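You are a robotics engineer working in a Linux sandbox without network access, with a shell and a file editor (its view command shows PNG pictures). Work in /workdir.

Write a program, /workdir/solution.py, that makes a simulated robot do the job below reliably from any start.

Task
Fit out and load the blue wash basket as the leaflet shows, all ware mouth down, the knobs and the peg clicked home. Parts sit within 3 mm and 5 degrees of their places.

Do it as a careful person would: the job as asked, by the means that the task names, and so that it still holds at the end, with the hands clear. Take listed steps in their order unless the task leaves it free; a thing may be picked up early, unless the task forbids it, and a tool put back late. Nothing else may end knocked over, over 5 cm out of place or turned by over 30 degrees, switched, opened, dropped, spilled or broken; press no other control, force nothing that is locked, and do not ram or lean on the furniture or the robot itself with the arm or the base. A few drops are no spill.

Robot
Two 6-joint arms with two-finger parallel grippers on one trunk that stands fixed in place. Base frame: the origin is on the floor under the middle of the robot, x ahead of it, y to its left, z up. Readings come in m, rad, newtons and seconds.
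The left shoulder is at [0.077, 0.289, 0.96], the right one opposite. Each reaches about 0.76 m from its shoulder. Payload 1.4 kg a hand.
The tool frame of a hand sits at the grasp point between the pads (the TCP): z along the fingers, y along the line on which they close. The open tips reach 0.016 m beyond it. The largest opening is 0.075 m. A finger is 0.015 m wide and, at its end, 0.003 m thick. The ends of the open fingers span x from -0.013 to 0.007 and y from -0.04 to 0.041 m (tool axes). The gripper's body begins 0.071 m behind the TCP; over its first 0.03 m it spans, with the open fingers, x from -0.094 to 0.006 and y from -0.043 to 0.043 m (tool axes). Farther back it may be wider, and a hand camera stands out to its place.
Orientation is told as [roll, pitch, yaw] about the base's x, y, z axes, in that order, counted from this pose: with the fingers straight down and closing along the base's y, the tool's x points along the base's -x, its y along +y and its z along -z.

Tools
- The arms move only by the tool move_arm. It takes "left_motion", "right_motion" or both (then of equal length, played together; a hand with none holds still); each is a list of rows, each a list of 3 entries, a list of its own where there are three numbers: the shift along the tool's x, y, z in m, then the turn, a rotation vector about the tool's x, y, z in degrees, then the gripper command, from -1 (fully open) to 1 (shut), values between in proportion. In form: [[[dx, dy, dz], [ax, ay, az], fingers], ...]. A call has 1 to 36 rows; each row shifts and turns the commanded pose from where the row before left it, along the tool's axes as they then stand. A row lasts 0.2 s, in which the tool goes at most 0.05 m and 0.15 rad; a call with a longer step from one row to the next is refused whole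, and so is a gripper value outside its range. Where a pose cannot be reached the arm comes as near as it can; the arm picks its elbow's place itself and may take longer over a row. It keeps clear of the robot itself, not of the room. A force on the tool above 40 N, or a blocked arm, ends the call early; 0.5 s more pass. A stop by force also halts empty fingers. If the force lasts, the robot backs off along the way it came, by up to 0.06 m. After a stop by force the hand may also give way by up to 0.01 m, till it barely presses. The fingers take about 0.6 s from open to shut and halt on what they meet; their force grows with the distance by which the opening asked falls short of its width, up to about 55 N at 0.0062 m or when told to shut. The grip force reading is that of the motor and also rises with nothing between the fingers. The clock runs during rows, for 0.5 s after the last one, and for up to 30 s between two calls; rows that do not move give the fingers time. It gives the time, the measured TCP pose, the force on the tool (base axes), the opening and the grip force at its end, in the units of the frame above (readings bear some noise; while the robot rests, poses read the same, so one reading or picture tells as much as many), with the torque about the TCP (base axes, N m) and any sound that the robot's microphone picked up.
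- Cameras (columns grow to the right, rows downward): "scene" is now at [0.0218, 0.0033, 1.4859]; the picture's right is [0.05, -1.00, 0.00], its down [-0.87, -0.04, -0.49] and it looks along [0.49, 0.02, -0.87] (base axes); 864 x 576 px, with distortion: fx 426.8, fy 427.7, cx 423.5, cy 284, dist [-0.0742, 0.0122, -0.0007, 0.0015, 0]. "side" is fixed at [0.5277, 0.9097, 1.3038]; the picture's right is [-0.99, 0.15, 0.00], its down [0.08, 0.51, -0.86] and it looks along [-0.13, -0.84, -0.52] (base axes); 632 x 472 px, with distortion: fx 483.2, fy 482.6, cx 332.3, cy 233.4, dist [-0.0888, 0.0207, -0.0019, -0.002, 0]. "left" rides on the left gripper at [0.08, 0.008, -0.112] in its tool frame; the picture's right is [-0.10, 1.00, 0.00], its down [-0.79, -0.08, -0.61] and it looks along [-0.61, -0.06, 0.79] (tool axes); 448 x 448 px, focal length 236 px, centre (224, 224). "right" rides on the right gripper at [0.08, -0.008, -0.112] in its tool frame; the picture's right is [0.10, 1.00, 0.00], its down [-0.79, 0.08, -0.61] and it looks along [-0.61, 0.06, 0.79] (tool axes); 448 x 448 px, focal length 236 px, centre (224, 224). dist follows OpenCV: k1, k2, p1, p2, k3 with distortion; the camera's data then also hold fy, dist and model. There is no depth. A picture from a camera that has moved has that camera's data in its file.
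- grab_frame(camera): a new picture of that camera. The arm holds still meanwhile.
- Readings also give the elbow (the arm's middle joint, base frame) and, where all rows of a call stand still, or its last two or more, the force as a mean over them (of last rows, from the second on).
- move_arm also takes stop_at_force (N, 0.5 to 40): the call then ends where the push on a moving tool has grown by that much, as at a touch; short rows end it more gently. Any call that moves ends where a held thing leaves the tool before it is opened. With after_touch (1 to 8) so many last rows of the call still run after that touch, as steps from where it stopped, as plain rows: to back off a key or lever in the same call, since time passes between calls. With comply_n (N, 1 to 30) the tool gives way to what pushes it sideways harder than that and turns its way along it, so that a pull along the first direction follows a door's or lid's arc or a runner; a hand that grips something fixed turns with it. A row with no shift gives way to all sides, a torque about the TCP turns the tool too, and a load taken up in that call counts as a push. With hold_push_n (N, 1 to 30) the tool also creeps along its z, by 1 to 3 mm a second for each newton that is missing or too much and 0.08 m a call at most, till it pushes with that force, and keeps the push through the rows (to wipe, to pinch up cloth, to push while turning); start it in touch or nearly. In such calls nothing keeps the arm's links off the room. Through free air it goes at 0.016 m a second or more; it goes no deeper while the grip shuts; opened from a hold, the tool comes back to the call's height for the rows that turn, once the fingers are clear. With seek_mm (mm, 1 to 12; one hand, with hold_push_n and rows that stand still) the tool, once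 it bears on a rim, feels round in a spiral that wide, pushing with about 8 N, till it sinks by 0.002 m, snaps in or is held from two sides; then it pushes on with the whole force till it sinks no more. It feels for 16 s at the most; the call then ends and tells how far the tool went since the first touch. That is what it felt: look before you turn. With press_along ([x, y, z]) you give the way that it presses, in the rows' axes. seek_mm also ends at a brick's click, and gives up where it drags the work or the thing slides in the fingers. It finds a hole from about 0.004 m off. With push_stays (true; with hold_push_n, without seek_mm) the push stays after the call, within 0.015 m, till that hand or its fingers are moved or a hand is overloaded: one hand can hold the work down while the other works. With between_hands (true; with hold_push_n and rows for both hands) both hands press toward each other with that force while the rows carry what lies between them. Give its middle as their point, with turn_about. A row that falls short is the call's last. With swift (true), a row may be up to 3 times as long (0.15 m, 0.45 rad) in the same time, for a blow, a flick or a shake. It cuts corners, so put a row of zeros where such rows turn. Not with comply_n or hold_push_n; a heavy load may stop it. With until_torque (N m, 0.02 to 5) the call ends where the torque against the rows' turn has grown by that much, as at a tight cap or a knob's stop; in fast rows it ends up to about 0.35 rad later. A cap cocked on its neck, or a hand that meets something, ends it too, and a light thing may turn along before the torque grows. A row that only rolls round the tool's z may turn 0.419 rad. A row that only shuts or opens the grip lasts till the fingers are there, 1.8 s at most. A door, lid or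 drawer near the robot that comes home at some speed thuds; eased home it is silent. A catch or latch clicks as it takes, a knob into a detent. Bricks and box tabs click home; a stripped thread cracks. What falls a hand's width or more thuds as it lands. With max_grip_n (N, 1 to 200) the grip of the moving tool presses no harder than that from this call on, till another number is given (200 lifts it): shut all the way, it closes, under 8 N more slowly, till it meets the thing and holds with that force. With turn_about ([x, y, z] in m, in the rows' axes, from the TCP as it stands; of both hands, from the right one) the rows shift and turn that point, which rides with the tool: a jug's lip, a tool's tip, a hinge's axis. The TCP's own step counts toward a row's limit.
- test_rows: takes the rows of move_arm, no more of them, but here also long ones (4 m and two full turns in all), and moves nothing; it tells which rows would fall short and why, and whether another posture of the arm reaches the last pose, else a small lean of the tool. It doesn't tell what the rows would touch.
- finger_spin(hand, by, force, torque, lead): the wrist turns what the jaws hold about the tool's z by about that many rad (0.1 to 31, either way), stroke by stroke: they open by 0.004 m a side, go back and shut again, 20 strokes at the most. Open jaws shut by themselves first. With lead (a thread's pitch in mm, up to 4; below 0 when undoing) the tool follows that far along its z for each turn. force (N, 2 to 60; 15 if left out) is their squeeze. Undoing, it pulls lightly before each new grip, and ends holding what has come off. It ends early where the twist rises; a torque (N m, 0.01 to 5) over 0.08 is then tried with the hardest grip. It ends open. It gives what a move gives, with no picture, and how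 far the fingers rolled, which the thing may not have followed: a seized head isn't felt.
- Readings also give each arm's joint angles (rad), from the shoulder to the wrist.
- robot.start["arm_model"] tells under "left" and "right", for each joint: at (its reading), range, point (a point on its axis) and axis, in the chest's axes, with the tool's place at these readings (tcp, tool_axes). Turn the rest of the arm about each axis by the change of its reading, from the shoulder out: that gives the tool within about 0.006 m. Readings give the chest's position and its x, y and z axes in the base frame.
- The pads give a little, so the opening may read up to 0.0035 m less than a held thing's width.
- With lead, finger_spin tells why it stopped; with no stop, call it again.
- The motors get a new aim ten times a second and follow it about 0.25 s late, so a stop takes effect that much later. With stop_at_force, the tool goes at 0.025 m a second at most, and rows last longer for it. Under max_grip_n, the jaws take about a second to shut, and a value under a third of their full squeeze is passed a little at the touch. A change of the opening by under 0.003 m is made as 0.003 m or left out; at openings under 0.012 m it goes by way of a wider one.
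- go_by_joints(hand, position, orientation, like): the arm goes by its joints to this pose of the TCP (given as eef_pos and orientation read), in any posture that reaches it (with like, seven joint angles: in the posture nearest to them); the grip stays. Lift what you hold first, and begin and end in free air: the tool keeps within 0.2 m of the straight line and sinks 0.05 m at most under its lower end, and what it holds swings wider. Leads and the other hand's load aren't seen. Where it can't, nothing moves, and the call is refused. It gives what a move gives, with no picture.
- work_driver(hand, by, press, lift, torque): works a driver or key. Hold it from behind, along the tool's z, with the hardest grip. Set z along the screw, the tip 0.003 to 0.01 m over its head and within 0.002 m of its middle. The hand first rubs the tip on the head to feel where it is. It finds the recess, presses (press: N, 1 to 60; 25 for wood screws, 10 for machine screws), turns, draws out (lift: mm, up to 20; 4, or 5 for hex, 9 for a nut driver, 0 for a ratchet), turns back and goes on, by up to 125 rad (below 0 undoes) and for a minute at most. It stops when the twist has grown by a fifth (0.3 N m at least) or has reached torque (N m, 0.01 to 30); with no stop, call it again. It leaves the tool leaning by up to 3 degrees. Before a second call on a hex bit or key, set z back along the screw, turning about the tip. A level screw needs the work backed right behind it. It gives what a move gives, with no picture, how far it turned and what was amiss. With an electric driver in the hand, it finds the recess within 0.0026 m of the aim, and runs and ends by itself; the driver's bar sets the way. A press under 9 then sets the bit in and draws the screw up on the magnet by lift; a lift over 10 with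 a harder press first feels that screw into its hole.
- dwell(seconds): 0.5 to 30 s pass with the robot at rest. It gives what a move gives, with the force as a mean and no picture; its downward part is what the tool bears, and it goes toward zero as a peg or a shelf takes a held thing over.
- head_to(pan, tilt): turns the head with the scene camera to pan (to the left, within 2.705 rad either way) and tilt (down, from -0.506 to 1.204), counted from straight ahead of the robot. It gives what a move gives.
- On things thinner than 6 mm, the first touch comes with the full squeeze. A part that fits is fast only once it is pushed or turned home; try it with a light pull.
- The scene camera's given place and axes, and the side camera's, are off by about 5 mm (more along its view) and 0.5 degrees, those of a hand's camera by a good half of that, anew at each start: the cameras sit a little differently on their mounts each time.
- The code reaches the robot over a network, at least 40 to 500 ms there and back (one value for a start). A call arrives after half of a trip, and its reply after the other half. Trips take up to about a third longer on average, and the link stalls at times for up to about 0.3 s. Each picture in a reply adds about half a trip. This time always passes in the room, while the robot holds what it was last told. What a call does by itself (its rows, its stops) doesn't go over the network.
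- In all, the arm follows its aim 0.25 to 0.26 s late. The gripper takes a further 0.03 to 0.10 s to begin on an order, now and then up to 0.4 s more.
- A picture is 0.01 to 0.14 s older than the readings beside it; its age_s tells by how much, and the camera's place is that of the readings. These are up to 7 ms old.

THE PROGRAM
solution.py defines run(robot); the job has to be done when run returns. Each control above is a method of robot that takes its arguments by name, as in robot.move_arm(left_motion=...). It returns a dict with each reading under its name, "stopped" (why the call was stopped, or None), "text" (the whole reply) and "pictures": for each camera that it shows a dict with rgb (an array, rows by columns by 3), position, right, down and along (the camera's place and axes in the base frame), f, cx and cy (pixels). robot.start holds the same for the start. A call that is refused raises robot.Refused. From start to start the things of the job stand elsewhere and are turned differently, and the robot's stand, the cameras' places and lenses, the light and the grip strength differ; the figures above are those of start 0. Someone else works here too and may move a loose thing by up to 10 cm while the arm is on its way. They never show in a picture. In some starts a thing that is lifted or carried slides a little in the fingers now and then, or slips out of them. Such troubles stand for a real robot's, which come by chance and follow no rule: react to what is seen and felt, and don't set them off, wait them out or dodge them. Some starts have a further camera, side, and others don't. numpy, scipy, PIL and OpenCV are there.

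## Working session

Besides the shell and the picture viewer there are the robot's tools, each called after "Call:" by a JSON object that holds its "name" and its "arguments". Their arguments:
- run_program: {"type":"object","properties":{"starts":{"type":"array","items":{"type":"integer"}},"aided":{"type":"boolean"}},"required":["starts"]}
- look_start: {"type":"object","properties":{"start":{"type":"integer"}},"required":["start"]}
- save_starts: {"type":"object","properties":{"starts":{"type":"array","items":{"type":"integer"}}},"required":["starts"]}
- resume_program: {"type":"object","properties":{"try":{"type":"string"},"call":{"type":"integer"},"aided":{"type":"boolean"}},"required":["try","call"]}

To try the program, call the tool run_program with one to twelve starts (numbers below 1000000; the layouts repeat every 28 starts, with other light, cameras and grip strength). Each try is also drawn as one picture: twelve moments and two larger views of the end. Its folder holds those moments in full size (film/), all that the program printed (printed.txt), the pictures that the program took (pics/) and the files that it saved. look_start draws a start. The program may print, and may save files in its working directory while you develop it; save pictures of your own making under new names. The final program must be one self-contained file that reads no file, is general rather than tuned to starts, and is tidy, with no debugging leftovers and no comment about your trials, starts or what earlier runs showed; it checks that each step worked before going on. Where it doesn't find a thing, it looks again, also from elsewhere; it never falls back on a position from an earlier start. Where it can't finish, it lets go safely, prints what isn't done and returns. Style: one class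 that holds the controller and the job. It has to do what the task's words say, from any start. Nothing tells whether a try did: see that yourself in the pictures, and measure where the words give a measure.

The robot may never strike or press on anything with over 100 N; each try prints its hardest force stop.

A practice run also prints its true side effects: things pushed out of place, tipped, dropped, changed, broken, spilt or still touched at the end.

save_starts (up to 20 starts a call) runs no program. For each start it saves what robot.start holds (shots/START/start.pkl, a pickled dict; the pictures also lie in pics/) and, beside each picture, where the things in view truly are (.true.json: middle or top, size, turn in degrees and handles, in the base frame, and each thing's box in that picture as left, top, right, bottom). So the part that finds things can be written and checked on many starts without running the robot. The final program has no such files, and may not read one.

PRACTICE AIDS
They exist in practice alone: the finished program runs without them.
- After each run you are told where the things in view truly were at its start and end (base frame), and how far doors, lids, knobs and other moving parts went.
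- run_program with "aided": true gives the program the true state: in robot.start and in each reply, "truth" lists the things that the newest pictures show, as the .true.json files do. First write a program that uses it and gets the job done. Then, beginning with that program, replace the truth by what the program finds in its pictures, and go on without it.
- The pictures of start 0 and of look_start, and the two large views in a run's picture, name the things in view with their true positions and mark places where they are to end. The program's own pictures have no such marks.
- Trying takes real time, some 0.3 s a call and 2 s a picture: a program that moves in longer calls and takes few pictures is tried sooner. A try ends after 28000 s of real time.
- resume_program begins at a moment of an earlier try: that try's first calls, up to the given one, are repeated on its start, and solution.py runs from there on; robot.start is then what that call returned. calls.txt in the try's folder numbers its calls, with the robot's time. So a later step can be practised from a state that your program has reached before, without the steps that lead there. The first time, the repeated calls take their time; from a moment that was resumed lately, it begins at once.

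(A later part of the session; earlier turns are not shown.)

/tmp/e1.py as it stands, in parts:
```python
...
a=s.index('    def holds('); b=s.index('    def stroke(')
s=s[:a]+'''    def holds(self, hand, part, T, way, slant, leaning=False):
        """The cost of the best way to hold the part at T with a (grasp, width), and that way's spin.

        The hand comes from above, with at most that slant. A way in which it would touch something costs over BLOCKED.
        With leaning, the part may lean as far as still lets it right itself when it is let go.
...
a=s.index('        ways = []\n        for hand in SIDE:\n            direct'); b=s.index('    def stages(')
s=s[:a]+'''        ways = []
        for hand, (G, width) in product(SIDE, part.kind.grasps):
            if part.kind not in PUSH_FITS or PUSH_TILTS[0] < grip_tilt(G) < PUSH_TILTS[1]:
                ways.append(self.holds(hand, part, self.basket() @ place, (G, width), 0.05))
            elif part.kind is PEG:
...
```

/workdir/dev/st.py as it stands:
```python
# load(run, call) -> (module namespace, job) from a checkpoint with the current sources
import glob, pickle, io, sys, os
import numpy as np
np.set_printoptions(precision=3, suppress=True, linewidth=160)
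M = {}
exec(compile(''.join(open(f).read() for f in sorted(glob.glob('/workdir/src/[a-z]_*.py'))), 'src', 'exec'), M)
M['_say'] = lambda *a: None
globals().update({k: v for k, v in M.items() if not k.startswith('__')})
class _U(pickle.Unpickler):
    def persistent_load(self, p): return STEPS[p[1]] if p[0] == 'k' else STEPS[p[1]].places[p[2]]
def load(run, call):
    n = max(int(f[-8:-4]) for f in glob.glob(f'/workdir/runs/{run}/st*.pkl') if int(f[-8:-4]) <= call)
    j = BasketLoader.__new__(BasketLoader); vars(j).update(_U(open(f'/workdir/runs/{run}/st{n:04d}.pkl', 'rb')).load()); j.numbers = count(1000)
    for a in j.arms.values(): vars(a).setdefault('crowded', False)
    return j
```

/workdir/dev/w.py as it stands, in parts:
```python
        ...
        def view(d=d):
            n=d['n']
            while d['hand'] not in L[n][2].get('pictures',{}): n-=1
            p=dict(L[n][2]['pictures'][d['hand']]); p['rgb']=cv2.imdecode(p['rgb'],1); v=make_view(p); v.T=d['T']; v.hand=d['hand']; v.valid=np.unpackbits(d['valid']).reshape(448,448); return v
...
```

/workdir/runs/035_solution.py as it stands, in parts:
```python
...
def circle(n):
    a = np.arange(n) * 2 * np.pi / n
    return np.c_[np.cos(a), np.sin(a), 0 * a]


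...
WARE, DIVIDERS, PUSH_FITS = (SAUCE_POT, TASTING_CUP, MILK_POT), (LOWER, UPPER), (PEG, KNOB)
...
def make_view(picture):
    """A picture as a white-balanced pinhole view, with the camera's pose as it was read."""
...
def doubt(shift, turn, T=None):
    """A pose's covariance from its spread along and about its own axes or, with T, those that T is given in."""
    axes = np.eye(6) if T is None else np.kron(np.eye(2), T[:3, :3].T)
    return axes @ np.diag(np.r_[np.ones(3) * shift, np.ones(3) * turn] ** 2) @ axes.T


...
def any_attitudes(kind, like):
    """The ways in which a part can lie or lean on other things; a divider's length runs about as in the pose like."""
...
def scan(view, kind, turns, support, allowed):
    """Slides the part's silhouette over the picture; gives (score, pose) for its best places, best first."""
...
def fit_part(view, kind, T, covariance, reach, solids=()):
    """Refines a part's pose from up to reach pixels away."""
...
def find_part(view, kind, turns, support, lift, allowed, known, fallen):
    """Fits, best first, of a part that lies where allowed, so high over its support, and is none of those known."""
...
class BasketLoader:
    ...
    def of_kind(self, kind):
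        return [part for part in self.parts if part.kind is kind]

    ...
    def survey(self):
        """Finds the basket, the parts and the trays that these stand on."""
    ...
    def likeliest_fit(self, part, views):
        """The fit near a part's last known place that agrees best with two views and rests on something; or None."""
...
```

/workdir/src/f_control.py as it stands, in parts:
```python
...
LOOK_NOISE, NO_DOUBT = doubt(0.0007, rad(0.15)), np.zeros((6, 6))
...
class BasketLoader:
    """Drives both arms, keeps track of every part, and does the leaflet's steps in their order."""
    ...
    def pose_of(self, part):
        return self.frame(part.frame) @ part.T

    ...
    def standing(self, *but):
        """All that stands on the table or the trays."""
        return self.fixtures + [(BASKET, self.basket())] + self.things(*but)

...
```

View /workdir/v/a.png

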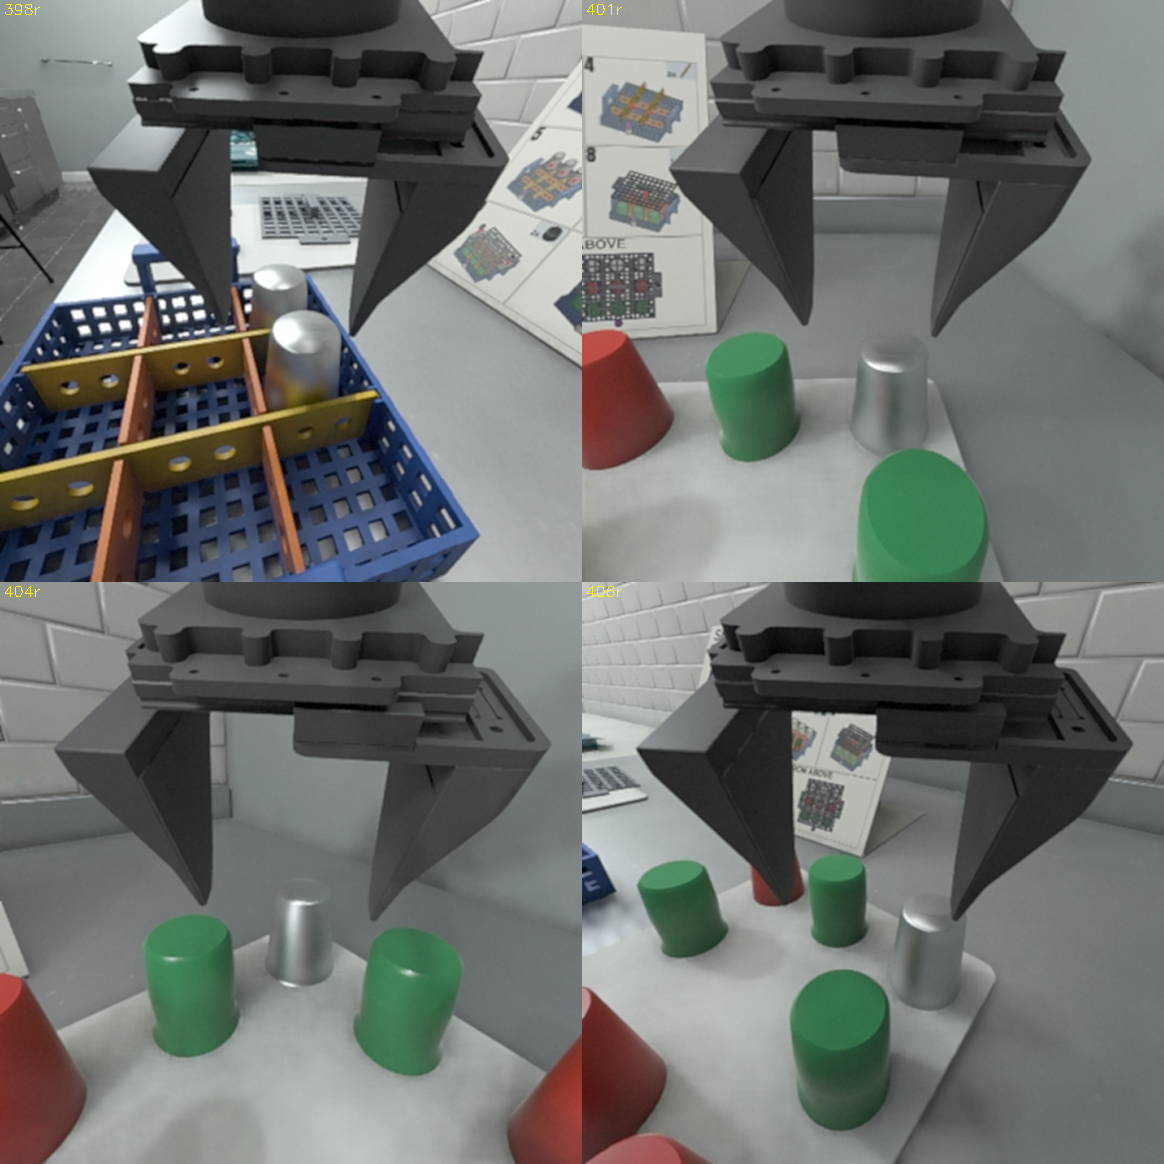

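```bash
cd /workdir; sed -n 1,201p src/d_vision.py
```

```text
# ---------------------------------------------------------------- pictures

CONTRAST = {"blue": lambda r, g, b: b - r, "orange": lambda r, g, b: r - 0.8 * g - 0.2 * b,
            "yellow": lambda r, g, b: g - b, "red": lambda r, g, b: r - g, "green": lambda r, g, b: g - r,
            "purple": lambda r, g, b: 70 * np.log((np.minimum(r, b) + 8) / (g + 8)),
            "dark": lambda r, g, b: -40 * np.log(8 + np.maximum(g, b)), "white": lambda r, g, b: (r + g) / 2}
HUES = {"blue": (205, 240), "orange": (11, 32), "yellow": (36, 62), "red": (-12, 10), "green": (105, 165),
        "purple": (262, 315)}


def make_view(picture):
    """A picture as a white-balanced pinhole view, with the camera's pose as it was read."""
    rgb, f = picture["rgb"].astype(np.float32), picture["f"]
    K = np.array([[f, 0, picture["cx"] - 0.5], [0, f, picture["cy"] - 0.5], [0, 0, 1]])
    valid = np.ones(rgb.shape[:2], np.uint8)
    if "dist" in picture:
        lens = K.copy()
        lens[1, 1] = picture.get("fy", f)
        maps = cv2.initUndistortRectifyMap(lens, np.array(picture["dist"]), None, K, rgb.shape[1::-1], cv2.CV_32FC1)
        rgb = cv2.remap(rgb, *maps, cv2.INTER_CUBIC).clip(0, 255)
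    valid[:2], valid[-2:], valid[:, :2], valid[:, -2:] = 0, 0, 0, 0
    some = rgb[::6, ::6].reshape(-1, 3)
    grey = some[(some.min(1) > 0.7 * some.max(1)) & (some.min(1) > 60) & (some.max(1) < 240)]
    if len(grey) > 50:
        rgb /= np.median(grey / grey.mean(1, keepdims=True), axis=0).astype(np.float32)
    axes = Rotation.from_matrix(np.array([picture[k] for k in ("right", "down", "along")]).T).as_matrix()
    return Record(rgb=rgb, f=f, centre=K[:2, 2], T=pose(picture["position"], axes), valid=valid, cache={})


def project(view, T, points):
    """The pixels of points given in the frame T."""
    p = apply(inv(view.T) @ T, points)
    return view.centre + view.f * p[..., :2] / np.maximum(p[..., 2:], 0.01)


def on_plane(view, pixels, z):
    """Where the rays through the pixels meet the level plane at height z."""
    xy = (np.asarray(pixels, float) - view.centre) / view.f
    rays = np.concatenate([xy, np.ones_like(xy[..., :1])], -1) @ view.T[:3, :3].T
    return view.T[:3, 3] + rays * (z - view.T[2, 3]) / np.minimum(rays[..., 2:], -1e-3)


def sample(image, pixels, border=cv2.BORDER_REPLICATE):
    flat = pixels.reshape(-1, 2).astype(np.float32)
    padded = np.vstack([flat, np.zeros((256 - len(flat) % 256, 2), np.float32)]).reshape(-1, 256, 2)
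    values = cv2.remap(image, padded, None, cv2.INTER_LINEAR, borderMode=border)
    return values.reshape((-1,) + image.shape[2:])[:len(flat)].reshape(pixels.shape[:-1] + image.shape[2:])


def is_valid(view, pixels):
    return sample(view.valid, pixels, cv2.BORDER_CONSTANT) > 0


def contrast(view, colour):
    """A picture in which things of that colour are bright; for steel and grey, all three channels."""
    if colour not in view.cache:
        image = cv2.GaussianBlur(view.rgb, (0, 0), 0.6)
        view.cache[colour] = CONTRAST[colour](*cv2.split(image)) if colour in CONTRAST else image
    return view.cache[colour]


def colour_mask(view, colour):
    if "hsv" not in view.cache:
        view.cache["hsv"] = cv2.cvtColor(cv2.GaussianBlur(view.rgb, (0, 0), 0.7), cv2.COLOR_RGB2HSV)
    hue, saturation, value = cv2.split(view.cache["hsv"])
    coloured = (saturation > 0.42) & (saturation * value > 16)
    if colour in HUES:
        low, high = HUES[colour]
        return (coloured & ((hue - low) % 360 < high - low)).astype(np.uint8)
    if colour != "dark":
        return (~coloured).astype(np.uint8)
    size = int(0.045 * view.f / (view.T[2, 3] - TABLE)) | 1
    around = cv2.morphologyEx(cv2.blur(value, (5, 5)), cv2.MORPH_CLOSE, np.ones((size, size)))
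    return (~coloured & (value < 0.6 * around) & (value < 0.6 * np.percentile(value[::8, ::8], 85))).astype(np.uint8)


def fill_hull(image, pixels, value):
    hull = cv2.convexHull(np.clip(pixels, -2000, 3000).astype(np.float32))
    cv2.fillConvexPoly(image, np.round(hull * 16).astype(np.int32), value, cv2.LINE_8, 4)


def without(view, hulls, T, border=1):
    """The view with the silhouette of those convex pieces left out."""
    covered = np.zeros_like(view.valid)
    for corners in hulls:
        if apply(inv(view.T) @ T, corners)[:, 2].min() > 0.01:
            fill_hull(covered, project(view, T, corners), 1)
    return Record(**{**vars(view), "valid": view.valid * (1 - cv2.dilate(covered, np.ones((3, 3)), iterations=border))})


def without_spheres(view, spheres):
    valid = view.valid.copy()
    for (x, y, z), radius in zip(apply(inv(view.T), spheres[:, :3]), spheres[:, 3]):
        if z > 0.05:
            pixel = view.centre + view.f * np.array([x, y]) / z
            cv2.circle(valid, pixel.astype(int), int(view.f * radius / z) + 1, 0, -1)
    return Record(**{**vars(view), "valid": valid})


def outline(view, hulls, T, spacing=4.0):
    """Points on the silhouette of a union of convex pieces, and its outward normals in the picture."""
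    rings = []
    for corners in hulls:
        pixels = project(view, T, corners)
        order = cv2.convexHull(pixels.astype(np.float32), returnPoints=False)[:, 0]
        step = np.roll(pixels[order], -1, 0) - pixels[order]
        rings.append((corners[order], pixels[order], step, unit(np.c_[step[:, 1], -step[:, 0]])))
    points, normals = [], []
    for ring in rings:
        corners, pixels, step, normal = ring
        run = np.r_[0, np.cumsum(np.linalg.norm(step, axis=1) + 1e-9)]
        at = np.linspace(0, run[-1], int(np.clip(run[-1] / spacing, 24, 300)), endpoint=False)
        i = np.searchsorted(run, at, "right") - 1
        t = ((at - run[i]) / (run[i + 1] - run[i]))[:, None]
        beyond = pixels[i] + t * step[i] + 0.4 * normal[i]
        free = np.ones(len(at), bool)
        for other in rings:
            if other is not ring:
                free &= (beyond @ other[3].T - (other[1] * other[3]).sum(1)).max(1) > 0
        points.append((corners[i] + t * (np.roll(corners, -1, 0)[i] - corners[i]))[free])
        normals.append(normal[i][free])
    return np.vstack(points), np.vstack(normals)


def edge_normals(view, edges, T):
    pixels = project(view, T, edges[:, :3])
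    along = project(view, T, edges[:, :3] + 1e-4 * edges[:, 3:6]) - pixels
    outward = project(view, T, edges[:, :3] + 1e-4 * edges[:, 6:]) - pixels
    normals = unit(np.c_[along[:, 1], -along[:, 0]])
    return edges[:, :3], normals * np.sign((normals * outward).sum(1))[:, None]


def find_edges(view, image, pixels, normals, reach):
    """How far along each normal the image falls (or, in colour, changes) most steeply, and how steeply."""
    step = max(0.5, reach / 16)
    s = np.arange(-reach - 2 * step, reach + 2.1 * step, step)
    line = pixels[:, None] + s[:, None] * normals[:, None]
    values = sample(image, line)
    fall = values[:, :-2] - values[:, 2:]
    if image.ndim == 3:
        fall = np.linalg.norm(fall, axis=2)
    fall, s = fall * is_valid(view, line)[:, 1:-1], s[1:-1]
    peaks = (fall[:, 1:-1] >= fall[:, :-2]) & (fall[:, 1:-1] > fall[:, 2:])
    k = (fall[:, 1:-1] * peaks * np.exp(-0.5 * (s[1:-1] / reach) ** 2)).argmax(1) + 1
    i = np.arange(len(k))
    a, b, c = fall[i, k - 1], fall[i, k], fall[i, k + 1]
    between = np.clip(0.5 * (a - c) / np.minimum(a - 2 * b + c, -1e-6), -1, 1)
    return s[k] + step * between, np.maximum(b, 0) * peaks[i, k - 1]


def doubt(shift, turn, T=None):
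    """A pose's covariance from its spread along and about its own axes or, with T, those that T is given in."""
    axes = np.eye(6) if T is None else np.kron(np.eye(2), T[:3, :3].T)
    return axes @ np.diag(np.r_[np.ones(3) * shift, np.ones(3) * turn] ** 2) @ axes.T


def moved_doubt(covariance, T):
    """The covariance of a pose that is fixed to an uncertain one, which lies at T as seen from it."""
    lever = np.kron(np.eye(2), T[:3, :3])
    lever[:3, 3:] = np.cross(T[:3, 3], T[:3, :3].T).T
    return lever @ covariance @ lever.T


def fit_edges(view, image, model, T, covariance, reaches, solids=(), prior=None, strong=20.0):
    """Moves the pose T till the model's edge points lie on the image's edges.

    model(T) gives the points and their normals; the covariance tells how far the pose may lie from the prior.
    Blur makes things look a little swollen or shrunk, so that is fitted too. The result holds the pose,
    the information that the image gave, and the share of the edges found.
    """
    prior, weight, swell = T if prior is None else prior, np.linalg.inv(covariance), 0.0
    result = Record(T=T, score=0.0, count=0, information=np.zeros((6, 6)))
    for reach in reaches:
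        points, normals = model(T)
        pixels = project(view, T, points)
        seen = is_valid(view, pixels) & (apply(inv(view.T) @ T, points)[:, 2] > 0.02)
        seen[seen] = ~hidden(view.T[:3, 3], apply(T, points[seen]), solids)
        if seen.sum() < 8:
            return result
        points, normals, pixels = points[seen], normals[seen], pixels[seen]
        offset, strength = find_edges(view, image, pixels, normals, reach)
        target, trust = pixels + offset[:, None] * normals, np.clip(strength / strong, 0, 1) ** 2
        noise = 0.35 + 0.12 * reach
        for scale in (4 * noise, 2 * noise, noise, noise):
            C = inv(view.T) @ T
            p = apply(C, points)
            error = ((target - project(view, T, points)) * normals).sum(1)
            g = np.c_[normals, -(normals * p[:, :2]).sum(1) / p[:, 2]] * view.f / p[:, 2:] @ C[:3, :3]
            J = np.c_[g, np.cross(points, g)]
            w = trust / (1 + ((error - swell) / scale) ** 2) ** 2 / noise**2 * min(0.5, 150 / len(points))
            share = w / (w.sum() + 1 / 0.8**2)
            weighted = (J - share @ J) * w[:, None]
            information = J.T @ weighted
            step = np.linalg.solve(information + weight, weighted.T @ error - weight @ to_vector(inv(prior) @ T))
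            T, swell = T @ to_pose(step), share @ (error - J @ step)
        found = np.sqrt(trust) * np.exp(-0.5 * ((error - np.clip(swell, -0.8, 0.8)) / (1.5 * noise)) ** 2)
        result = Record(T=T, score=found.mean(), count=found.sum(), information=information,
                        points=points, pixels=pixels, normals=normals, found=found)
    return result
```

```bash
cd /workdir; ls dev; sed -n 95,104p src/c_models.py; sed -n 134,211p src/c_models.py; sed -n 1,100p src/f_control.py
```

```text
Cs.pkl
Cs2.pkl
_all0.py
_all1.py
_all2.py
_all3.py
_opt.py
b1.py
base.py
c1.py
c2.py
c3.py
c4.py
cal.pkl
cu.py
cu1.py
cu2.py
e1.py
e2.py
e3.py
ed.py
f1.py
f2.py
f3.py
gap.py
h1.py
h2.py
inj.py
k1.py
k2.py
k3.py
lay.py
lib.py
m1.py
m2.py
m3.py
m4.py
m5.py
m6.py
m7.py
m8.py
n1.py
n2.py
n3.py
n4.py
near.py
ov.py
p1.py
p2.py
p3.py
p4.py
probe.py
pv.py
rc.py
rep.py
replay.py
rex.py
rp.py
rv.py
s1.py
s2.py
s3.py
seek.py
show.sh
smoke.py
src_c10
src_c4
src_c5
src_c6
src_c7
src_c8
src_c9
st.py
steps.py
t1.py
t2.py
t3.py
t4.py
t5.py
t6.py
t7.py
tail.py
v.sh
v1.py
v2.py
v3.py
v4.py
v5.py
views.pkl
vis0.py
w.py
x1.py
x10.py
x2.py
x3.py
x4.py
x5.py
x6.py
x7.py
x8.py
x9.py
CELL = 0.065


def turned_shape(colour, heights, radii, middle):
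    return shape(colour, rounds=[(0, 0, z0 - middle, z1 - middle, r0, r1)
                                 for z0, z1, r0, r1 in zip(heights, heights[1:], radii, radii[1:])])


def divider_shape(colour, slots):
    """A plate with two slots in its upper (slots = 1) or lower edge."""
    return np.degrees(np.arctan2(-G[2, 0], -G[2, 2])) if abs(G[2, 1]) < 0.5 else np.nan


def make_kind(name, form, grip_at, width, squeeze, entry, places, turn=0.0):
    """A sort of part: where and how hard it is gripped, and how far above its place it starts to engage."""
    corners, is_round = np.vstack(form.hulls), len(form.rounds) > 0
    if is_round:
        tilts = [-150, -135, -120, -105, -90, -75, -60, -52, -46, -40, -30, -20, -10, 0,
                 10, 18, 25, 31, 36, 40, 43, 46, 52, 56, 60, 64, 75, 90, 105, 120, 135, 150]
        grasps = [(grasp(grip_at * np.sign(90 - abs(tilt)), tilt), width) for tilt in tilts]
        if name == "peg":
            grasps = [(G if abs(tilt) < 30 else grasp(0, tilt) @ pose([0, 0, -0.003]), width)
                      for tilt, (G, _) in zip(tilts, grasps)]
        low, high = corners[:, 2].min(), corners[:, 2].max()
        grasps += [(pose([0, 0, (low + high) / 2], rx(s * np.pi / 2)) @ grasp(0, 0), high - low) for s in (1, -1)]
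    else:
        along = 0.02 if width < 0.005 else 0.0
        grasps = [(grasp(grip_at, tilt, along), width) for tilt in (-10, 0, 10, 18, 25, 31, 36, 40)]
        if form is GRID_SHAPE:
            grasps += [(grasp(grip_at, tilt, yaw=np.pi / 2), 0.06) for tilt in (0, 10, 18, 25, 31, 36, 40)]
        else:
            grasps += [(pose([x, 0, 0], rx(rad(roll))) @ grasp(height, tilt, yaw=yaw), 0.038)
                       for x, yaw in product((-0.055, 0.055), (0, np.pi))
                       for height, tilt, roll in ((0.0007, -27, 90), (0.0022, -14, 90), (0.0034, 0, 90),
                                                  (0.0043, 25, 90), (0.0004, 0, 78), (0.0004, 0, 102))]
    below = -corners[:, 2].min()
    feet = np.array([[x, 0, -below] for x in ([0] if is_round else corners[:, 0].max() * np.array([-1, 1]))])
    spins = np.array([pose(turn=rz(rad(a))) for a in range(0, 360, 10 if is_round else 180)])
    leans = [ry(share * np.arctan2(corners[:, 0].max(), below)) for share in (-0.56, -0.3, 0, 0.3, 0.56)]
    leaning = np.array([spin @ pose((-(corners @ lean[2]).min() - below) * UP, lean)
                        for lean in leans for spin in spins])
    return Record(name=name, form=form, corners=corners, below=below, feet=feet, surface=surface(form), round=is_round,
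                  grasps=grasps, spins=spins, leaning=leaning, leeway=0.011 if width < 0.025 else 0.014,
                  squeeze=squeeze, entry=entry, places=[pose([x, y, z + below], rz(turn)) for x, y, z in places])


def ware_row(y):
    return [(x, y, FLOOR) for x in (-CELL, 0, CELL)]


PEG = make_kind("peg", turned_shape("purple", [0, 0.0015, 0.013, 0.0131, 0.028, 0.031],
                                    [0.0026, 0.0038, 0.0038, 0.01, 0.01, 0.008], 0.022),
                0.002, 0.02, 40, 0.013, [(0, -POST, RIM - 0.013)])
LOWER = make_kind("lower divider", divider_shape("orange", 1), 0.009, 0.003, 20, 0.038,
                  [(0, CELL / 2, FLOOR), (0, -CELL / 2, FLOOR)])
UPPER = make_kind("upper divider", divider_shape("yellow", -1), 0.009, 0.003, 20, 0.038,
                  [(-CELL / 2, 0, FLOOR), (CELL / 2, 0, FLOOR)], np.pi / 2)
SAUCE_POT = make_kind("sauce pot",
                      turned_shape("steel", [0, 0.003, 0.0595, 0.062], [0.0265, 0.0249, 0.0202, 0.019], 0.031),
                      0.018, 0.042, 14, 0.038, ware_row(CELL))
TASTING_CUP = make_kind("tasting cup", turned_shape("red", [0, 0.064, 0.066], [0.0254, 0.0186, 0.0175], 0.033),
                        0.019, 0.039, 12, 0.038, ware_row(0))
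MILK_POT = make_kind("milk pot", turned_shape("green", [0, 0.008, 0.02, 0.04, 0.0573, 0.061],
                                              [0.025, 0.022, 0.0234, 0.0233, 0.0224, 0.0197], 0.0305),
                     0.017, 0.044, 14, 0.038, ware_row(-CELL))
GRID = make_kind("grid", GRID_SHAPE, 0.003, 0.012, 45, STUD_TOP - GRID_SEAT, [(0, 0, GRID_SEAT)])
KNOB = make_kind("knob", turned_shape("dark", [0, 0.015, 0.018, 0.02], [0.0114, 0.0114, 0.0104, 0.006], 0.01),
                 0.0025, 0.022, 45, STUD_TOP - GRID_SEAT - 0.005, [(x, 0, GRID_SEAT + 0.005) for x in (-POST, POST)])
WARE, DIVIDERS, PUSH_FITS = (SAUCE_POT, TASTING_CUP, MILK_POT), (LOWER, UPPER), (PEG, KNOB)
STEPS = (PEG, *DIVIDERS, *WARE, GRID, KNOB)


# Ways to take hold of the basket, by a wall or by the end of a handle, each with the opening that it needs.
BASKET_GRASPS = [(pose(turn=rz(side * np.pi / 2)) @ pose([along * s, out, 0], rz(way)) @ grasp(height, tilt, 0.007),
                  opening)
                 for sides, along, out, height, opening in ((range(4), 0.066, INNER + 0.002, RIM - 0.013, 0.021),
                                                            ((1, 3), 0.034, POST, HANDLE_TOP - 0.01, 0.033))
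                 for side, s, way, tilt in product(sides, (1, -1), (0, np.pi), (0, 15, 30))]


def stroke_point(slope):
    """Where the peg's head is, from the holder's top, when its pin slopes so much toward the holder and touches it."""
    height = min(PEG.below * np.cos(max(slope, 0)) - 0.008, 0.014)
    return np.array([-0.0137 - (PEG.below * np.sin(slope) if slope > 0 else height * np.tan(slope)), 0, height])


# The tilts of a grasp in which a peg or knob is pushed home: from, to and best.
PUSH_TILTS, BEST_TILT = (-1, 26), 15

# ---------------------------------------------------------------- controller and job

FRICTION = rad([0.15, 0.85, 0.5, 0.4, 0.33, 0.35])
BACKLASH = rad([0.15, 0.04, 0.04, 0.03, 0.04, 0.1])
STIFFNESS = np.array([80, 80, 80, 11, 10, 10])
ARM_SPREAD = np.r_[rad([0.6, 0.6, 1.0, 3.0, 1.8, 2.2]), 0.012, 0.006, 0.004]
LOOK_NOISE, NO_DOUBT = doubt(0.0007, rad(0.15)), np.zeros((6, 6))
HOVER, ARM_GAP, BLOCKED = 0.05, 0.055, 100
POKES = np.vstack([np.zeros((2, 2)), 0.002 * circle(6)[:, :2], 0.004 * circle(10)[:, :2]])
PARKED = {hand: pose([0.22, 0.39 * s, 1.1], tool_axes(rad(30 * s), rad(30))) for hand, s in SIDE.items()}


class BasketLoader:
    """Drives both arms, keeps track of every part, and does the leaflet's steps in their order."""

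    def __init__(self, robot):
        self.robot, self.reply = robot, robot.start
        self.arms = {}
        for hand in SIDE:
            read = self.read_pose(hand)
            self.arms[hand] = Record(
                command=read, q=inverse(hand, read), lag=np.array([-FRICTION, FRICTION]), play=np.zeros(6),
                synced=False, crowded=False, grip=-1.0, mount=CAMERA_IN_TOOL[hand], mounts=[], local=np.eye(4),
                looks=0, watching=None)
        # The filter's state: each arm's joint offsets and shift, then the basket's x, y and turn.
        self.state = np.zeros(21)
        self.covariance = np.diag(np.r_[ARM_SPREAD, ARM_SPREAD, 0.002, 0.002, 0.006] ** 2)
        self.parts, self.trays, self.fixtures, self.bounds, self.mirages = [], [], [], [STAND], []
        self.numbers, self.clicks, self.basket_misses, self.arranged = count(), 0, 0, None

    # ------------------------------------------------------------ where things are

    def read_pose(self, hand):
        turn = Rotation.from_euler("xyz", self.reply[hand + "_orientation"]).as_matrix()
        return pose(self.reply[hand + "_eef_pos"], turn @ FINGERS_DOWN)

    def errors(self, hand, state=None):
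        own = (self.state if state is None else state)[0 if hand == "left" else 9:]
        return own[:6], own[6:9]

    def modelled_pose(self, hand, q, state=None):
        offsets, shift = self.errors(hand, state)
        return shifted(forward(hand, q - self.arms[hand].play + offsets), shift)

    def tool(self, hand):
        arm = self.arms[hand]
        return self.modelled_pose(hand, arm.q) @ arm.local

    def joints(self, hand, T):
        """The joint angles, as they would read, that put the tool truly at T; None when out of reach."""
        offsets, shift = self.errors(hand)
        q = inverse(hand, shifted(T @ inv(self.arms[hand].local), -shift))
        return None if q is None else q - offsets

    def opening(self, hand):
        return self.reply[hand + "_grip_width"]

    def basket(self, state=None):
        x, y, turn = (self.state if state is None else state)[18:]
        return pose([x, y, TABLE], rz(turn))

    def frame(self, name):
        """A part's pose is kept in the frame of what carries it: the table, the basket or a hand."""
        return np.eye(4) if name == "table" else self.basket() if name == "basket" else self.tool(name)

    def pose_of(self, part):
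        return self.frame(part.frame) @ part.T

    def over_basket(self, point):
        return np.abs(apply(inv(self.basket()), point)[:2]).max() < POST + 0.006

    def set_pose(self, part, T, frame=None):
        part.frame = frame or ("basket" if self.over_basket(T[:3, 3]) else "table")
        part.T = inv(self.frame(part.frame)) @ T

    def held(self, hand):
        return next((part for part in self.parts if part.frame == hand), None)

    def things(self, *but):
        return [(part.kind.form, self.pose_of(part)) for part in self.parts if part not in but]

    def loose_things(self, *but):
        return [(part.kind.form, part.T) for part in self.parts if part.frame == "table" and part not in but]

    def standing(self, *but):
        """All that stands on the table or the trays."""
        return self.fixtures + [(BASKET, self.basket())] + self.things(*but)

    def obstacles(self, *but):
        return [TABLE_TOP] + self.bounds + self.trays + self.standing(*but)

    def support(self, point):
        """The height of the table, a tray or the basket's floor under the point."""
        probe = np.array([[*point[:2], TABLE + 0.004]])
        return TABLE + TRAY_TOP * (not self.trays or distance(probe, self.trays + [(BASKET, self.basket())])[0] < 0)

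    # ------------------------------------------------------------ moving

    def take_joints(self, hand, q):
```

```bash
cd /workdir/dev; cat rex.py; cat > y1.py <<'E'
from st import *
import time
def loadex(path):
    d,i,views,truth=pickle.load(open(path,'rb'))
    j = BasketLoader.__new__(BasketLoader); vars(j).update(sys.modules['st']._U(io.BytesIO(d)).load()); j.numbers=count(1000)
    return j,j.parts[i],views,truth
def ov(view,fits,name,scale=3,crop=None):
    im=cv2.resize(view.rgb.clip(0,255).astype(np.uint8),None,fx=scale,fy=scale,interpolation=cv2.INTER_CUBIC)
    for fit,col in zip(fits,[(255,255,0),(0,255,255),(255,0,0)]):
        for p,f in zip(fit.pixels,fit.found): cv2.circle(im,tuple(int(x) for x in np.round(((p+.5)*scale-.5)*16)),16,col if f>.4 else (255,0,255),-1,cv2.LINE_AA,4)
    return im
if __name__=='__main__':
    j,p,views,truth=loadex('/workdir/runs/035_start309/ex0406.pkl')
    kind=p.kind; solids=j.standing(p); point=j.pose_of(p)[:3,3]
    print([(q.kind.name,(j.pose_of(q)[:3,3]*1e3).round()) for q in j.parts if q.frame=='table' and q.kind in WARE])
    nearby=lambda pts: np.linalg.norm((pts-point)[:,:2],axis=1)<0.06
    for first,second in (views,views[::-1]):
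        g=scan(first,kind,[np.eye(3)],j.support,nearby); print('scan',[(round(s,2),(T[:3,3]*1e3).round()) for s,T in g[:4]])
        fits=find_part(first,kind,any_attitudes(kind,p.T),j.support,0,nearby,solids,True)
        fits+=find_part(first,kind,[np.eye(3)],j.support,0,nearby,solids,False)
        for fit in fits:
            other=fit_part(second,kind,fit.T,fit.covariance+3*LOOK_NOISE,11,solids)
            f2=fit_part(first,kind,other.T,other.covariance+3*LOOK_NOISE,5,solids)
            print('%.2f %.2f'%(fit.score,fit.rank),(fit.T[:3,3]*1e3).round(),fit.T[:3,2],'| %.2f %.2f'%(other.score,f2.score),(other.T[:3,3]*1e3).round())
E
OMP_NUM_THREADS=1 python3 y1.py
```

```text
# rex.py RUN : replays a run with its own solution and dumps state+views of each examine to runs/RUN/exNNNN.pkl
import sys,pickle,os,cv2,numpy as np,io
run=sys.argv[1]; os.chdir('/workdir'); L=pickle.load(open(f'runs/{run}/log.pkl','rb'))
G={'_SAVE':False,'__name__':'sol'}; exec(open(f'runs/{run[:3]}_solution.py').read(),G); G['_OUT']=open(os.devnull,'w')
class R:
    start=dict(L[0][2],pictures={}); n=0
    class Refused(Exception): pass
    def __getattr__(s,name):
        def call(**kw):
            R.n+=1
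            if R.n>=len(L) or L[R.n][0]!=name: print('diverged',R.n,name); raise RuntimeError('cap')
            r=dict(L[R.n][2]); r['pictures']={c:{k:(cv2.imdecode(v,1) if k=='rgb' else v) for k,v in p.items()} for c,p in r['pictures'].items()}; return r
        return call
BL=G['BasketLoader']; ex,la=BL.examine,BL.look_at; cur={}
def e(j,p): cur.update(p=p,views=[]); r=ex(j,p); cur.clear(); return r
def l(j,*a,**k):
    v=la(j,*a,**k)
    if cur:
        cur['views'].append(v)
        if len(cur['views'])==2: pickle.dump((G['_dump'](j),[id(p) for p in j.parts].index(id(cur['p'])),cur['views'],G['_TRUTH'].get('all')),open(f'runs/{run}/ex{R.n:04d}.pkl','wb'))
    return v
BL.examine,BL.look_at=e,l
G['run'](R())
[('tasting cup', array([ 457., -393.,  781.])), ('tasting cup', array([ 458., -308.,  780.])), ('tasting cup', array([ 624., -230.,  781.])), ('milk pot', array([ 629., -314.,  778.])), ('milk pot', array([ 542., -395.,  778.])), ('milk pot', array([ 543., -228.,  779.])), ('sauce pot', array([ 601., -380.,  779.]))]
scan [(np.float64(0.53), array([ 615., -363.,  779.])), (np.float64(0.51), array([ 583., -386.,  779.])), (np.float64(0.51), array([ 586., -390.,  779.])), (np.float64(0.48), array([ 611., -360.,  779.]))]
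0.42 0.25 [ 604. -367.  792.] [-0.851  0.274  0.449] | 0.17 0.43 [ 601. -365.  795.]
0.39 0.23 [ 601. -395.  773.] [ 0.773 -0.628  0.094] | 0.21 0.39 [ 600. -395.  772.]
0.37 0.22 [ 599. -396.  778.] [ 0.531 -0.204 -0.822] | 0.38 0.36 [ 604. -400.  777.]
0.38 0.22 [ 621. -366.  772.] [-0.777  0.588 -0.225] | 0.11 0.38 [ 620. -365.  774.]
0.33 0.21 [ 602. -369.  783.] [ 0.128 -0.837 -0.532] | 0.24 0.33 [ 601. -367.  784.]
0.37 0.21 [ 609. -407.  771.] [-0.256  0.962  0.094] | 0.26 0.38 [ 608. -404.  774.]
0.34 0.20 [ 583. -354.  778.] [-0.495 -0.867 -0.063] | 0.17 0.34 [ 583. -354.  780.]
0.34 0.20 [ 611. -366.  773.] [-0.363 -0.932  0.02 ] | 0.18 0.34 [ 612. -365.  775.]
0.33 0.20 [ 593. -393.  788.] [-0.413  0.762  0.499] | 0.31 0.33 [ 592. -390.  789.]
0.32 0.20 [ 576. -358.  783.] [ 0.147 -0.888 -0.437] | 0.15 0.32 [ 574. -356.  786.]
0.31 0.19 [ 594. -405.  786.] [-0.406  0.78   0.476] | 0.39 0.33 [ 591. -403.  790.]
0.32 0.18 [ 621. -375.  774.] [ 0.534  0.842 -0.071] | 0.24 0.36 [ 625. -380.  770.]
0.31 0.18 [ 592. -400.  771.] [-0.644  0.763  0.045] | 0.18 0.27 [ 592. -401.  770.]
scan [(np.float64(0.54), array([ 598., -420.,  779.])), (np.float64(0.52), array([ 596., -421.,  779.])), (np.float64(0.52), array([ 624., -399.,  779.])), (np.float64(0.52), array([ 597., -418.,  779.]))]
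0.60 0.36 [ 621. -399.  775.] [-0.921 -0.389  0.029] | 0.18 0.59 [ 624. -398.  772.]
0.47 0.30 [ 599. -399.  784.] [-0.441 -0.623  0.646] | 0.27 0.49 [ 599. -399.  785.]
0.50 0.30 [ 608. -404.  785.] [-0.804 -0.346  0.483] | 0.16 0.50 [ 607. -404.  784.]
0.42 0.27 [ 585. -419.  777.] [-0.12   0.006 -0.993] | 0.18 0.42 [ 583. -420.  780.]
0.46 0.27 [ 611. -410.  773.] [-0.045 -0.998 -0.042] | 0.27 0.47 [ 609. -411.  775.]
0.40 0.25 [ 605. -413.  779.] [ 0.501 -0.693 -0.518] | 0.23 0.44 [ 607. -413.  779.]
0.40 0.23 [ 592. -403.  788.] [-0.321  0.833  0.45 ] | 0.35 0.35 [ 596. -401.  784.]
0.37 0.21 [ 608. -413.  788.] [-0.433  0.097  0.896] | 0.20 0.35 [ 605. -414.  791.]
0.35 0.20 [ 609. -397.  770.] [-0.016 -0.994 -0.109] | 0.21 0.26 [ 604. -400.  779.]
0.35 0.20 [ 619. -404.  777.] [ 0.602  0.582 -0.547] | 0.13 0.34 [ 618. -404.  778.]
0.33 0.19 [ 600. -413.  784.] [-0.392 -0.836  0.385] | 0.29 0.34 [ 600. -413.  781.]
0.33 0.19 [ 618. -392.  774.] [-0.311  0.941 -0.13 ] | 0.25 0.21 [ 614. -395.  778.]
0.67 0.35 [ 624. -398.  777.] [-0.006  0.01   1.   ] | 0.48 0.68 [ 622. -399.  779.]
```

```bash
cd /workdir/dev; cat > y2.py <<'E'
from y1 import *
ims=[]
for n in (427,433,441):
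    j,p,views,truth=loadex('/workdir/runs/035_start309/ex%04d.pkl'%n)
    fit=j.likeliest_fit(p,views); row=[]
    for v in views:
        f=fit_part(v,p.kind,fit.T,doubt(.001,.005),3,j.standing(p)); print(n,'%.2f n%.0f of %d'%(f.score,f.count,len(f.found)))
        row.append(ov(v,[f],'',1.3)[:400][::-1,::-1])
    ims.append(np.hstack(row))
cv2.imwrite('../v/a.png',np.ascontiguousarray(np.vstack(ims)[...,::-1]))
E
OMP_NUM_THREADS=1 python3 y2.py; ls ../shots | wc -l; ls ../runs/*/ex*.pkl | wc -l; grep -h "examine sauce" ../runs/0[23]*/dbg.txt | wc -l;  grep "examine sauce\|search sauce" ../runs/0[23]*/dbg.txt | grep -v 035_start309 | cut -c1-150
```

```text
427 0.44 n58 of 133
427 0.48 n63 of 132
433 0.39 n59 of 150
433 0.49 n52 of 105
441 0.53 n69 of 130
441 0.56 n61 of 108
32
222
42
../runs/023_start105/dbg.txt:440|804  examine sauce pot True [ 654 -356  779] ax[  0   0 100] 
../runs/025_start150/dbg.txt:348|600  search sauce pot True ['[ 549 -235  779] ax[  0   0 100]']
../runs/025_start150/dbg.txt:353|617  examine sauce pot True [ 548 -243  779] ax[  0   0 100] 
../runs/028_start234/dbg.txt:395|845  examine sauce pot True [342 -88 779] ax[  0   0 100]  1.71 lift 13 t10
../runs/035_start307/dbg.txt:373|734  examine sauce pot True [ 549 -172  774] ax[  2   2 100]   t8
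../runs/035_start308/dbg.txt:362|776  examine sauce pot True [ 607 -342  779] ax[  0   0 100]   t7
../runs/035_start310/dbg.txt:428|860  examine sauce pot True [ 564 -155  779] ax[  0   0 100]   t7
```

View /workdir/v/a.png

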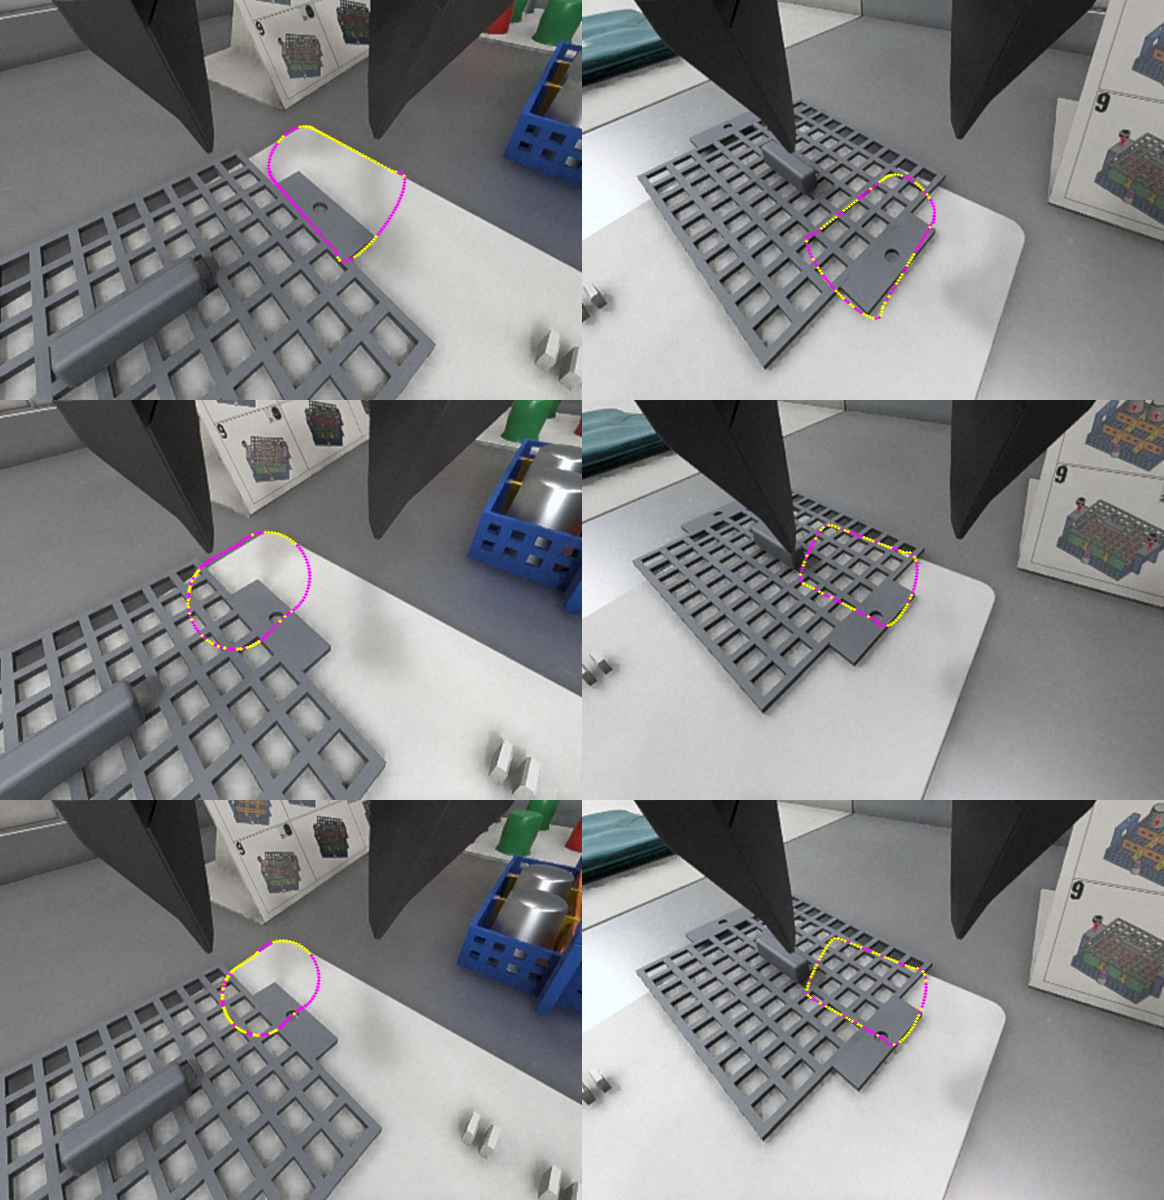

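```bash
cd /workdir; ls shots | tr '\n' ' '; ls shots/1 shots/1/pics; python3 -c "
import json;d=json.load(open('shots/1/pics/000_scene.true.json'));print(str(d)[:900])"; ls runs/*/log.pkl | wc -l; du -sh runs; for s in 307 308 310; do grep -B4 "examine sauce" runs/035_start$s/dbg.txt | grep -v " g " | cut -c1-140; done; grep -n "WARE_PITCH\|^WARE_TRAY\|^HOLDER_PLACE" src/*.py | head
```

```text
0 1 10 11 12 13 14 15 16 17 18 19 2 20 21 22 23 24 25 26 27 28 29 3 30 31 4 5 6 7 8 9 shots/1:
pics
start.pkl

shots/1/pics:
000_left.json
000_left.png
000_left.true.json
000_right.json
000_right.png
000_right.true.json
000_scene.json
000_scene.png
000_scene.true.json
000_side.json
000_side.png
000_side.true.json
{'time_s': 0.0, 'things': [{'name': 'wash basket', 'centre': [0.516, -0.012, 0.789], 'size': [0.243, 0.223, 0.099], 'yaw': 89.0, 'tilt': 0, 'foot_top_z': [0.74, 0.839], 'box': [330, 154, 478, 275]}, {'name': 'lower divider', 'centre': [0.366, 0.321, 0.767], 'size': [0.194, 0.003, 0.038], 'yaw': -92.0, 'tilt': 0, 'foot_top_z': [0.748, 0.786], 'box': [145, 292, 268, 309]}, {'name': 'upper divider', 'centre': [0.434, 0.319, 0.767], 'size': [0.194, 0.003, 0.038], 'yaw': -92.0, 'tilt': 0, 'foot_top_z': [0.748, 0.786], 'box': [153, 255, 272, 273]}, {'name': 'lower divider', 'centre': [0.4, 0.32, 0.767], 'size': [0.194, 0.003, 0.038], 'yaw': -92.0, 'tilt': 0, 'foot_top_z': [0.748, 0.786], 'box': [149, 273, 270, 291]}, {'name': 'upper divider', 'centre': [0.468, 0.318, 0.767], 'size': [0.194, 0.003, 0.038], 'yaw': -92.0, 'tilt': 0, 'foot_top_z': [0.748, 0.786], 'box': [156, 237, 274, 256]}, {'na
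112
8.9G	runs
373|734    P r sauce table True 0.54 n28 [-3.9 -1.9 -0.1][0. 0. 0.]
373|734    P r sauce table True 0.75 n91 [-1.3 -0.3 -0.8][-0.1 -0.   0.1]
373|734    P r knob table False 0.00 n0 [0. 0. 0.][0. 0. 0.]
373|734    P r knob table True 0.95 n49 [ 6.2  5.4 -0.1][0.  0.  0.4]
373|734  examine sauce pot True [ 549 -172  774] ax[  2   2 100]   t8
362|776    P r milk  table True 0.86 n134 [-1.9 -0.2 -0.2][-0.   0.1  0.1]
362|776    P r milk  table True 0.54 n115 [ 0.4  0.2 -0.2][-0.   0.  -0.1]
362|776    P r milk  table True 0.79 n124 [-3.8  0.2 -0.8][-0.1  0.  -0.4]
362|776    P r milk  table True 0.52 n75 [ 0.1 -0.3 -0.1][-0.   0.  -0.2]
362|776  examine sauce pot True [ 607 -342  779] ax[  0   0 100]   t7
428|860    P r milk  table True 0.81 n131 [-0.1  0.  -0.4][-0.  -0.   0.3]
428|860    P r milk  table True 0.92 n87 [-0.2  0.1 -0.1][-0.   0.  -0.1]
428|860    P r knob table False 0.00 n0 [0. 0. 0.][0. 0. 0.]
428|860    P r knob table True 0.95 n54 [ 0.6  1.9 -0. ][-0.  0. -0.]
428|860  examine sauce pot True [ 564 -155  779] ax[  0   0 100]   t7
src/c_models.py:82:TRAY_TOP, WARE_PITCH = 0.008, 0.083
src/c_models.py:83:WARE_TRAY = shape("white", [(-0.198, 0.126, -0.126, 0.126, 0, TRAY_TOP)])
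src/c_models.py:85:HOLDER_PLACE, HOLDER_TOP = [-0.164, -0.085, 0], 0.023
src/h_look.py:227:        steps = steps[np.abs(np.linalg.norm(steps, axis=1) - WARE_PITCH) < 0.012]
```

```bash
cd /workdir/dev; cat > y3.py <<'E'
# extract the scene views of the survey of each logged run
import pickle,glob,cv2,os
out={}
for f in sorted(glob.glob('/workdir/runs/*/log.pkl')):
    run=f.split('/')[-2]
    try: L=pickle.load(open(f,'rb'))
    except Exception as e: continue
    v=[r['pictures']['scene'] for n,kw,r in L[1:14] if n=='grab_frame' and kw.get('camera')=='scene']
    if v and L[0][2].get('clock',0)<1: out[run]=(L[0][2],v[:3])
pickle.dump(out,open('scenes.pkl','wb')); print(len(out))
E
time python3 y3.py
cat > y4.py <<'E'
from st import *
import json,time
from multiprocessing import Pool
S=pickle.load(open('scenes.pkl','rb'))
def one(run):
    start,pics=S[run]; lay=int(run.split('start')[1])%28
    truth=json.load(open(f'/workdir/shots/{lay}/pics/000_scene.true.json'))['things']
    j=BasketLoader(Record(start=start)); j.scene_views=lambda:(make_view(dict(p,rgb=cv2.imdecode(p['rgb'],1))) for p in pics[:1])
    j.survey(); e={}
    for k in WARE:
        c=np.array([t['centre'] for t in truth if t['name']==k.name])
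        e[k.name]=np.array([min((p.T[:3,3]-c)[:,:2],key=np.linalg.norm) for p in j.of_kind(k)]).reshape(-1,2)
    m=np.vstack([e['tasting cup'],e['milk pot']]).mean(0)
    return run,lay,len(j.parts),(m*1e3).round(),(np.linalg.norm(e['sauce pot']-m,axis=1)*1e3).round(1)
if __name__=='__main__':
    R=Pool(2).map(one,list(S)); a=np.concatenate([r[4] for r in R])
    print(len(R),np.percentile(a,[50,90,99,100]))
    for r in R:
        if len(r[4])<3 or r[4].max()>5 or r[2]<17: print(r)
E
time OMP_NUM_THREADS=1 python3 y4.py
python3 - <<'E'
import json,numpy as np
res=[]
for lay in range(28):
    t=json.load(open(f'/workdir/shots/{lay}/pics/000_scene.true.json'))['things']
    w=np.array([x['centre'][:2] for x in t if x['name'] in('sauce pot','tasting cup','milk pot')]); z=(w-w.mean(0))@[1,1j]
    best=min((np.abs(z*np.exp(-1j*a)-.083*np.round(z*np.exp(-1j*a)/.083)).max(),a) for a in np.radians(np.arange(-20,20,.2))); res.append((len(w),round(best[0]*1e3,1),round(np.degrees(best[1]))))
print(res)
E
```

```text
[(9, np.float64(0.0), 0), (9, np.float64(0.5), -2), (9, np.float64(0.0), 0), (9, np.float64(0.5), 0), (9, np.float64(0.0), 0), (9, np.float64(0.0), 0), (9, np.float64(0.0), 0), (9, np.float64(0.6), 2), (9, np.float64(0.2), 1), (9, np.float64(0.0), 0), (9, np.float64(0.0), 0), (9, np.float64(0.1), -1), (9, np.float64(0.0), 0), (9, np.float64(0.0), 0), (9, np.float64(0.6), -2), (9, np.float64(0.0), 0), (9, np.float64(0.6), 3), (9, np.float64(0.0), 0), (9, np.float64(0.7), 2), (9, np.float64(0.0), 0), (9, np.float64(0.0), 0), (9, np.float64(0.0), 0), (9, np.float64(0.0), 0), (9, np.float64(0.0), 0), (9, np.float64(0.5), -6), (9, np.float64(0.5), 0), (9, np.float64(0.5), 2), (9, np.float64(0.0), 0)]Traceback (most recent call last):
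  File "/workdir/dev/y3.py", line 8, in <module>
    v=[r['pictures']['scene'] for n,kw,r in L[1:14] if n=='grab_frame' and kw.get('camera')=='scene']
                                  ^^^^^^
ValueError: too many values to unpack (expected 3)

real	0m0.145s
user	0m0.216s
sys	0m0.028s
Traceback (most recent call last):
  File "/workdir/dev/y4.py", line 4, in <module>
    S=pickle.load(open('scenes.pkl','rb'))
                  ~~~~^^^^^^^^^^^^^^^^^^^
FileNotFoundError: [Errno 2] No such file or directory: 'scenes.pkl'

real	0m0.469s
user	0m0.427s
sys	0m0.040s
```

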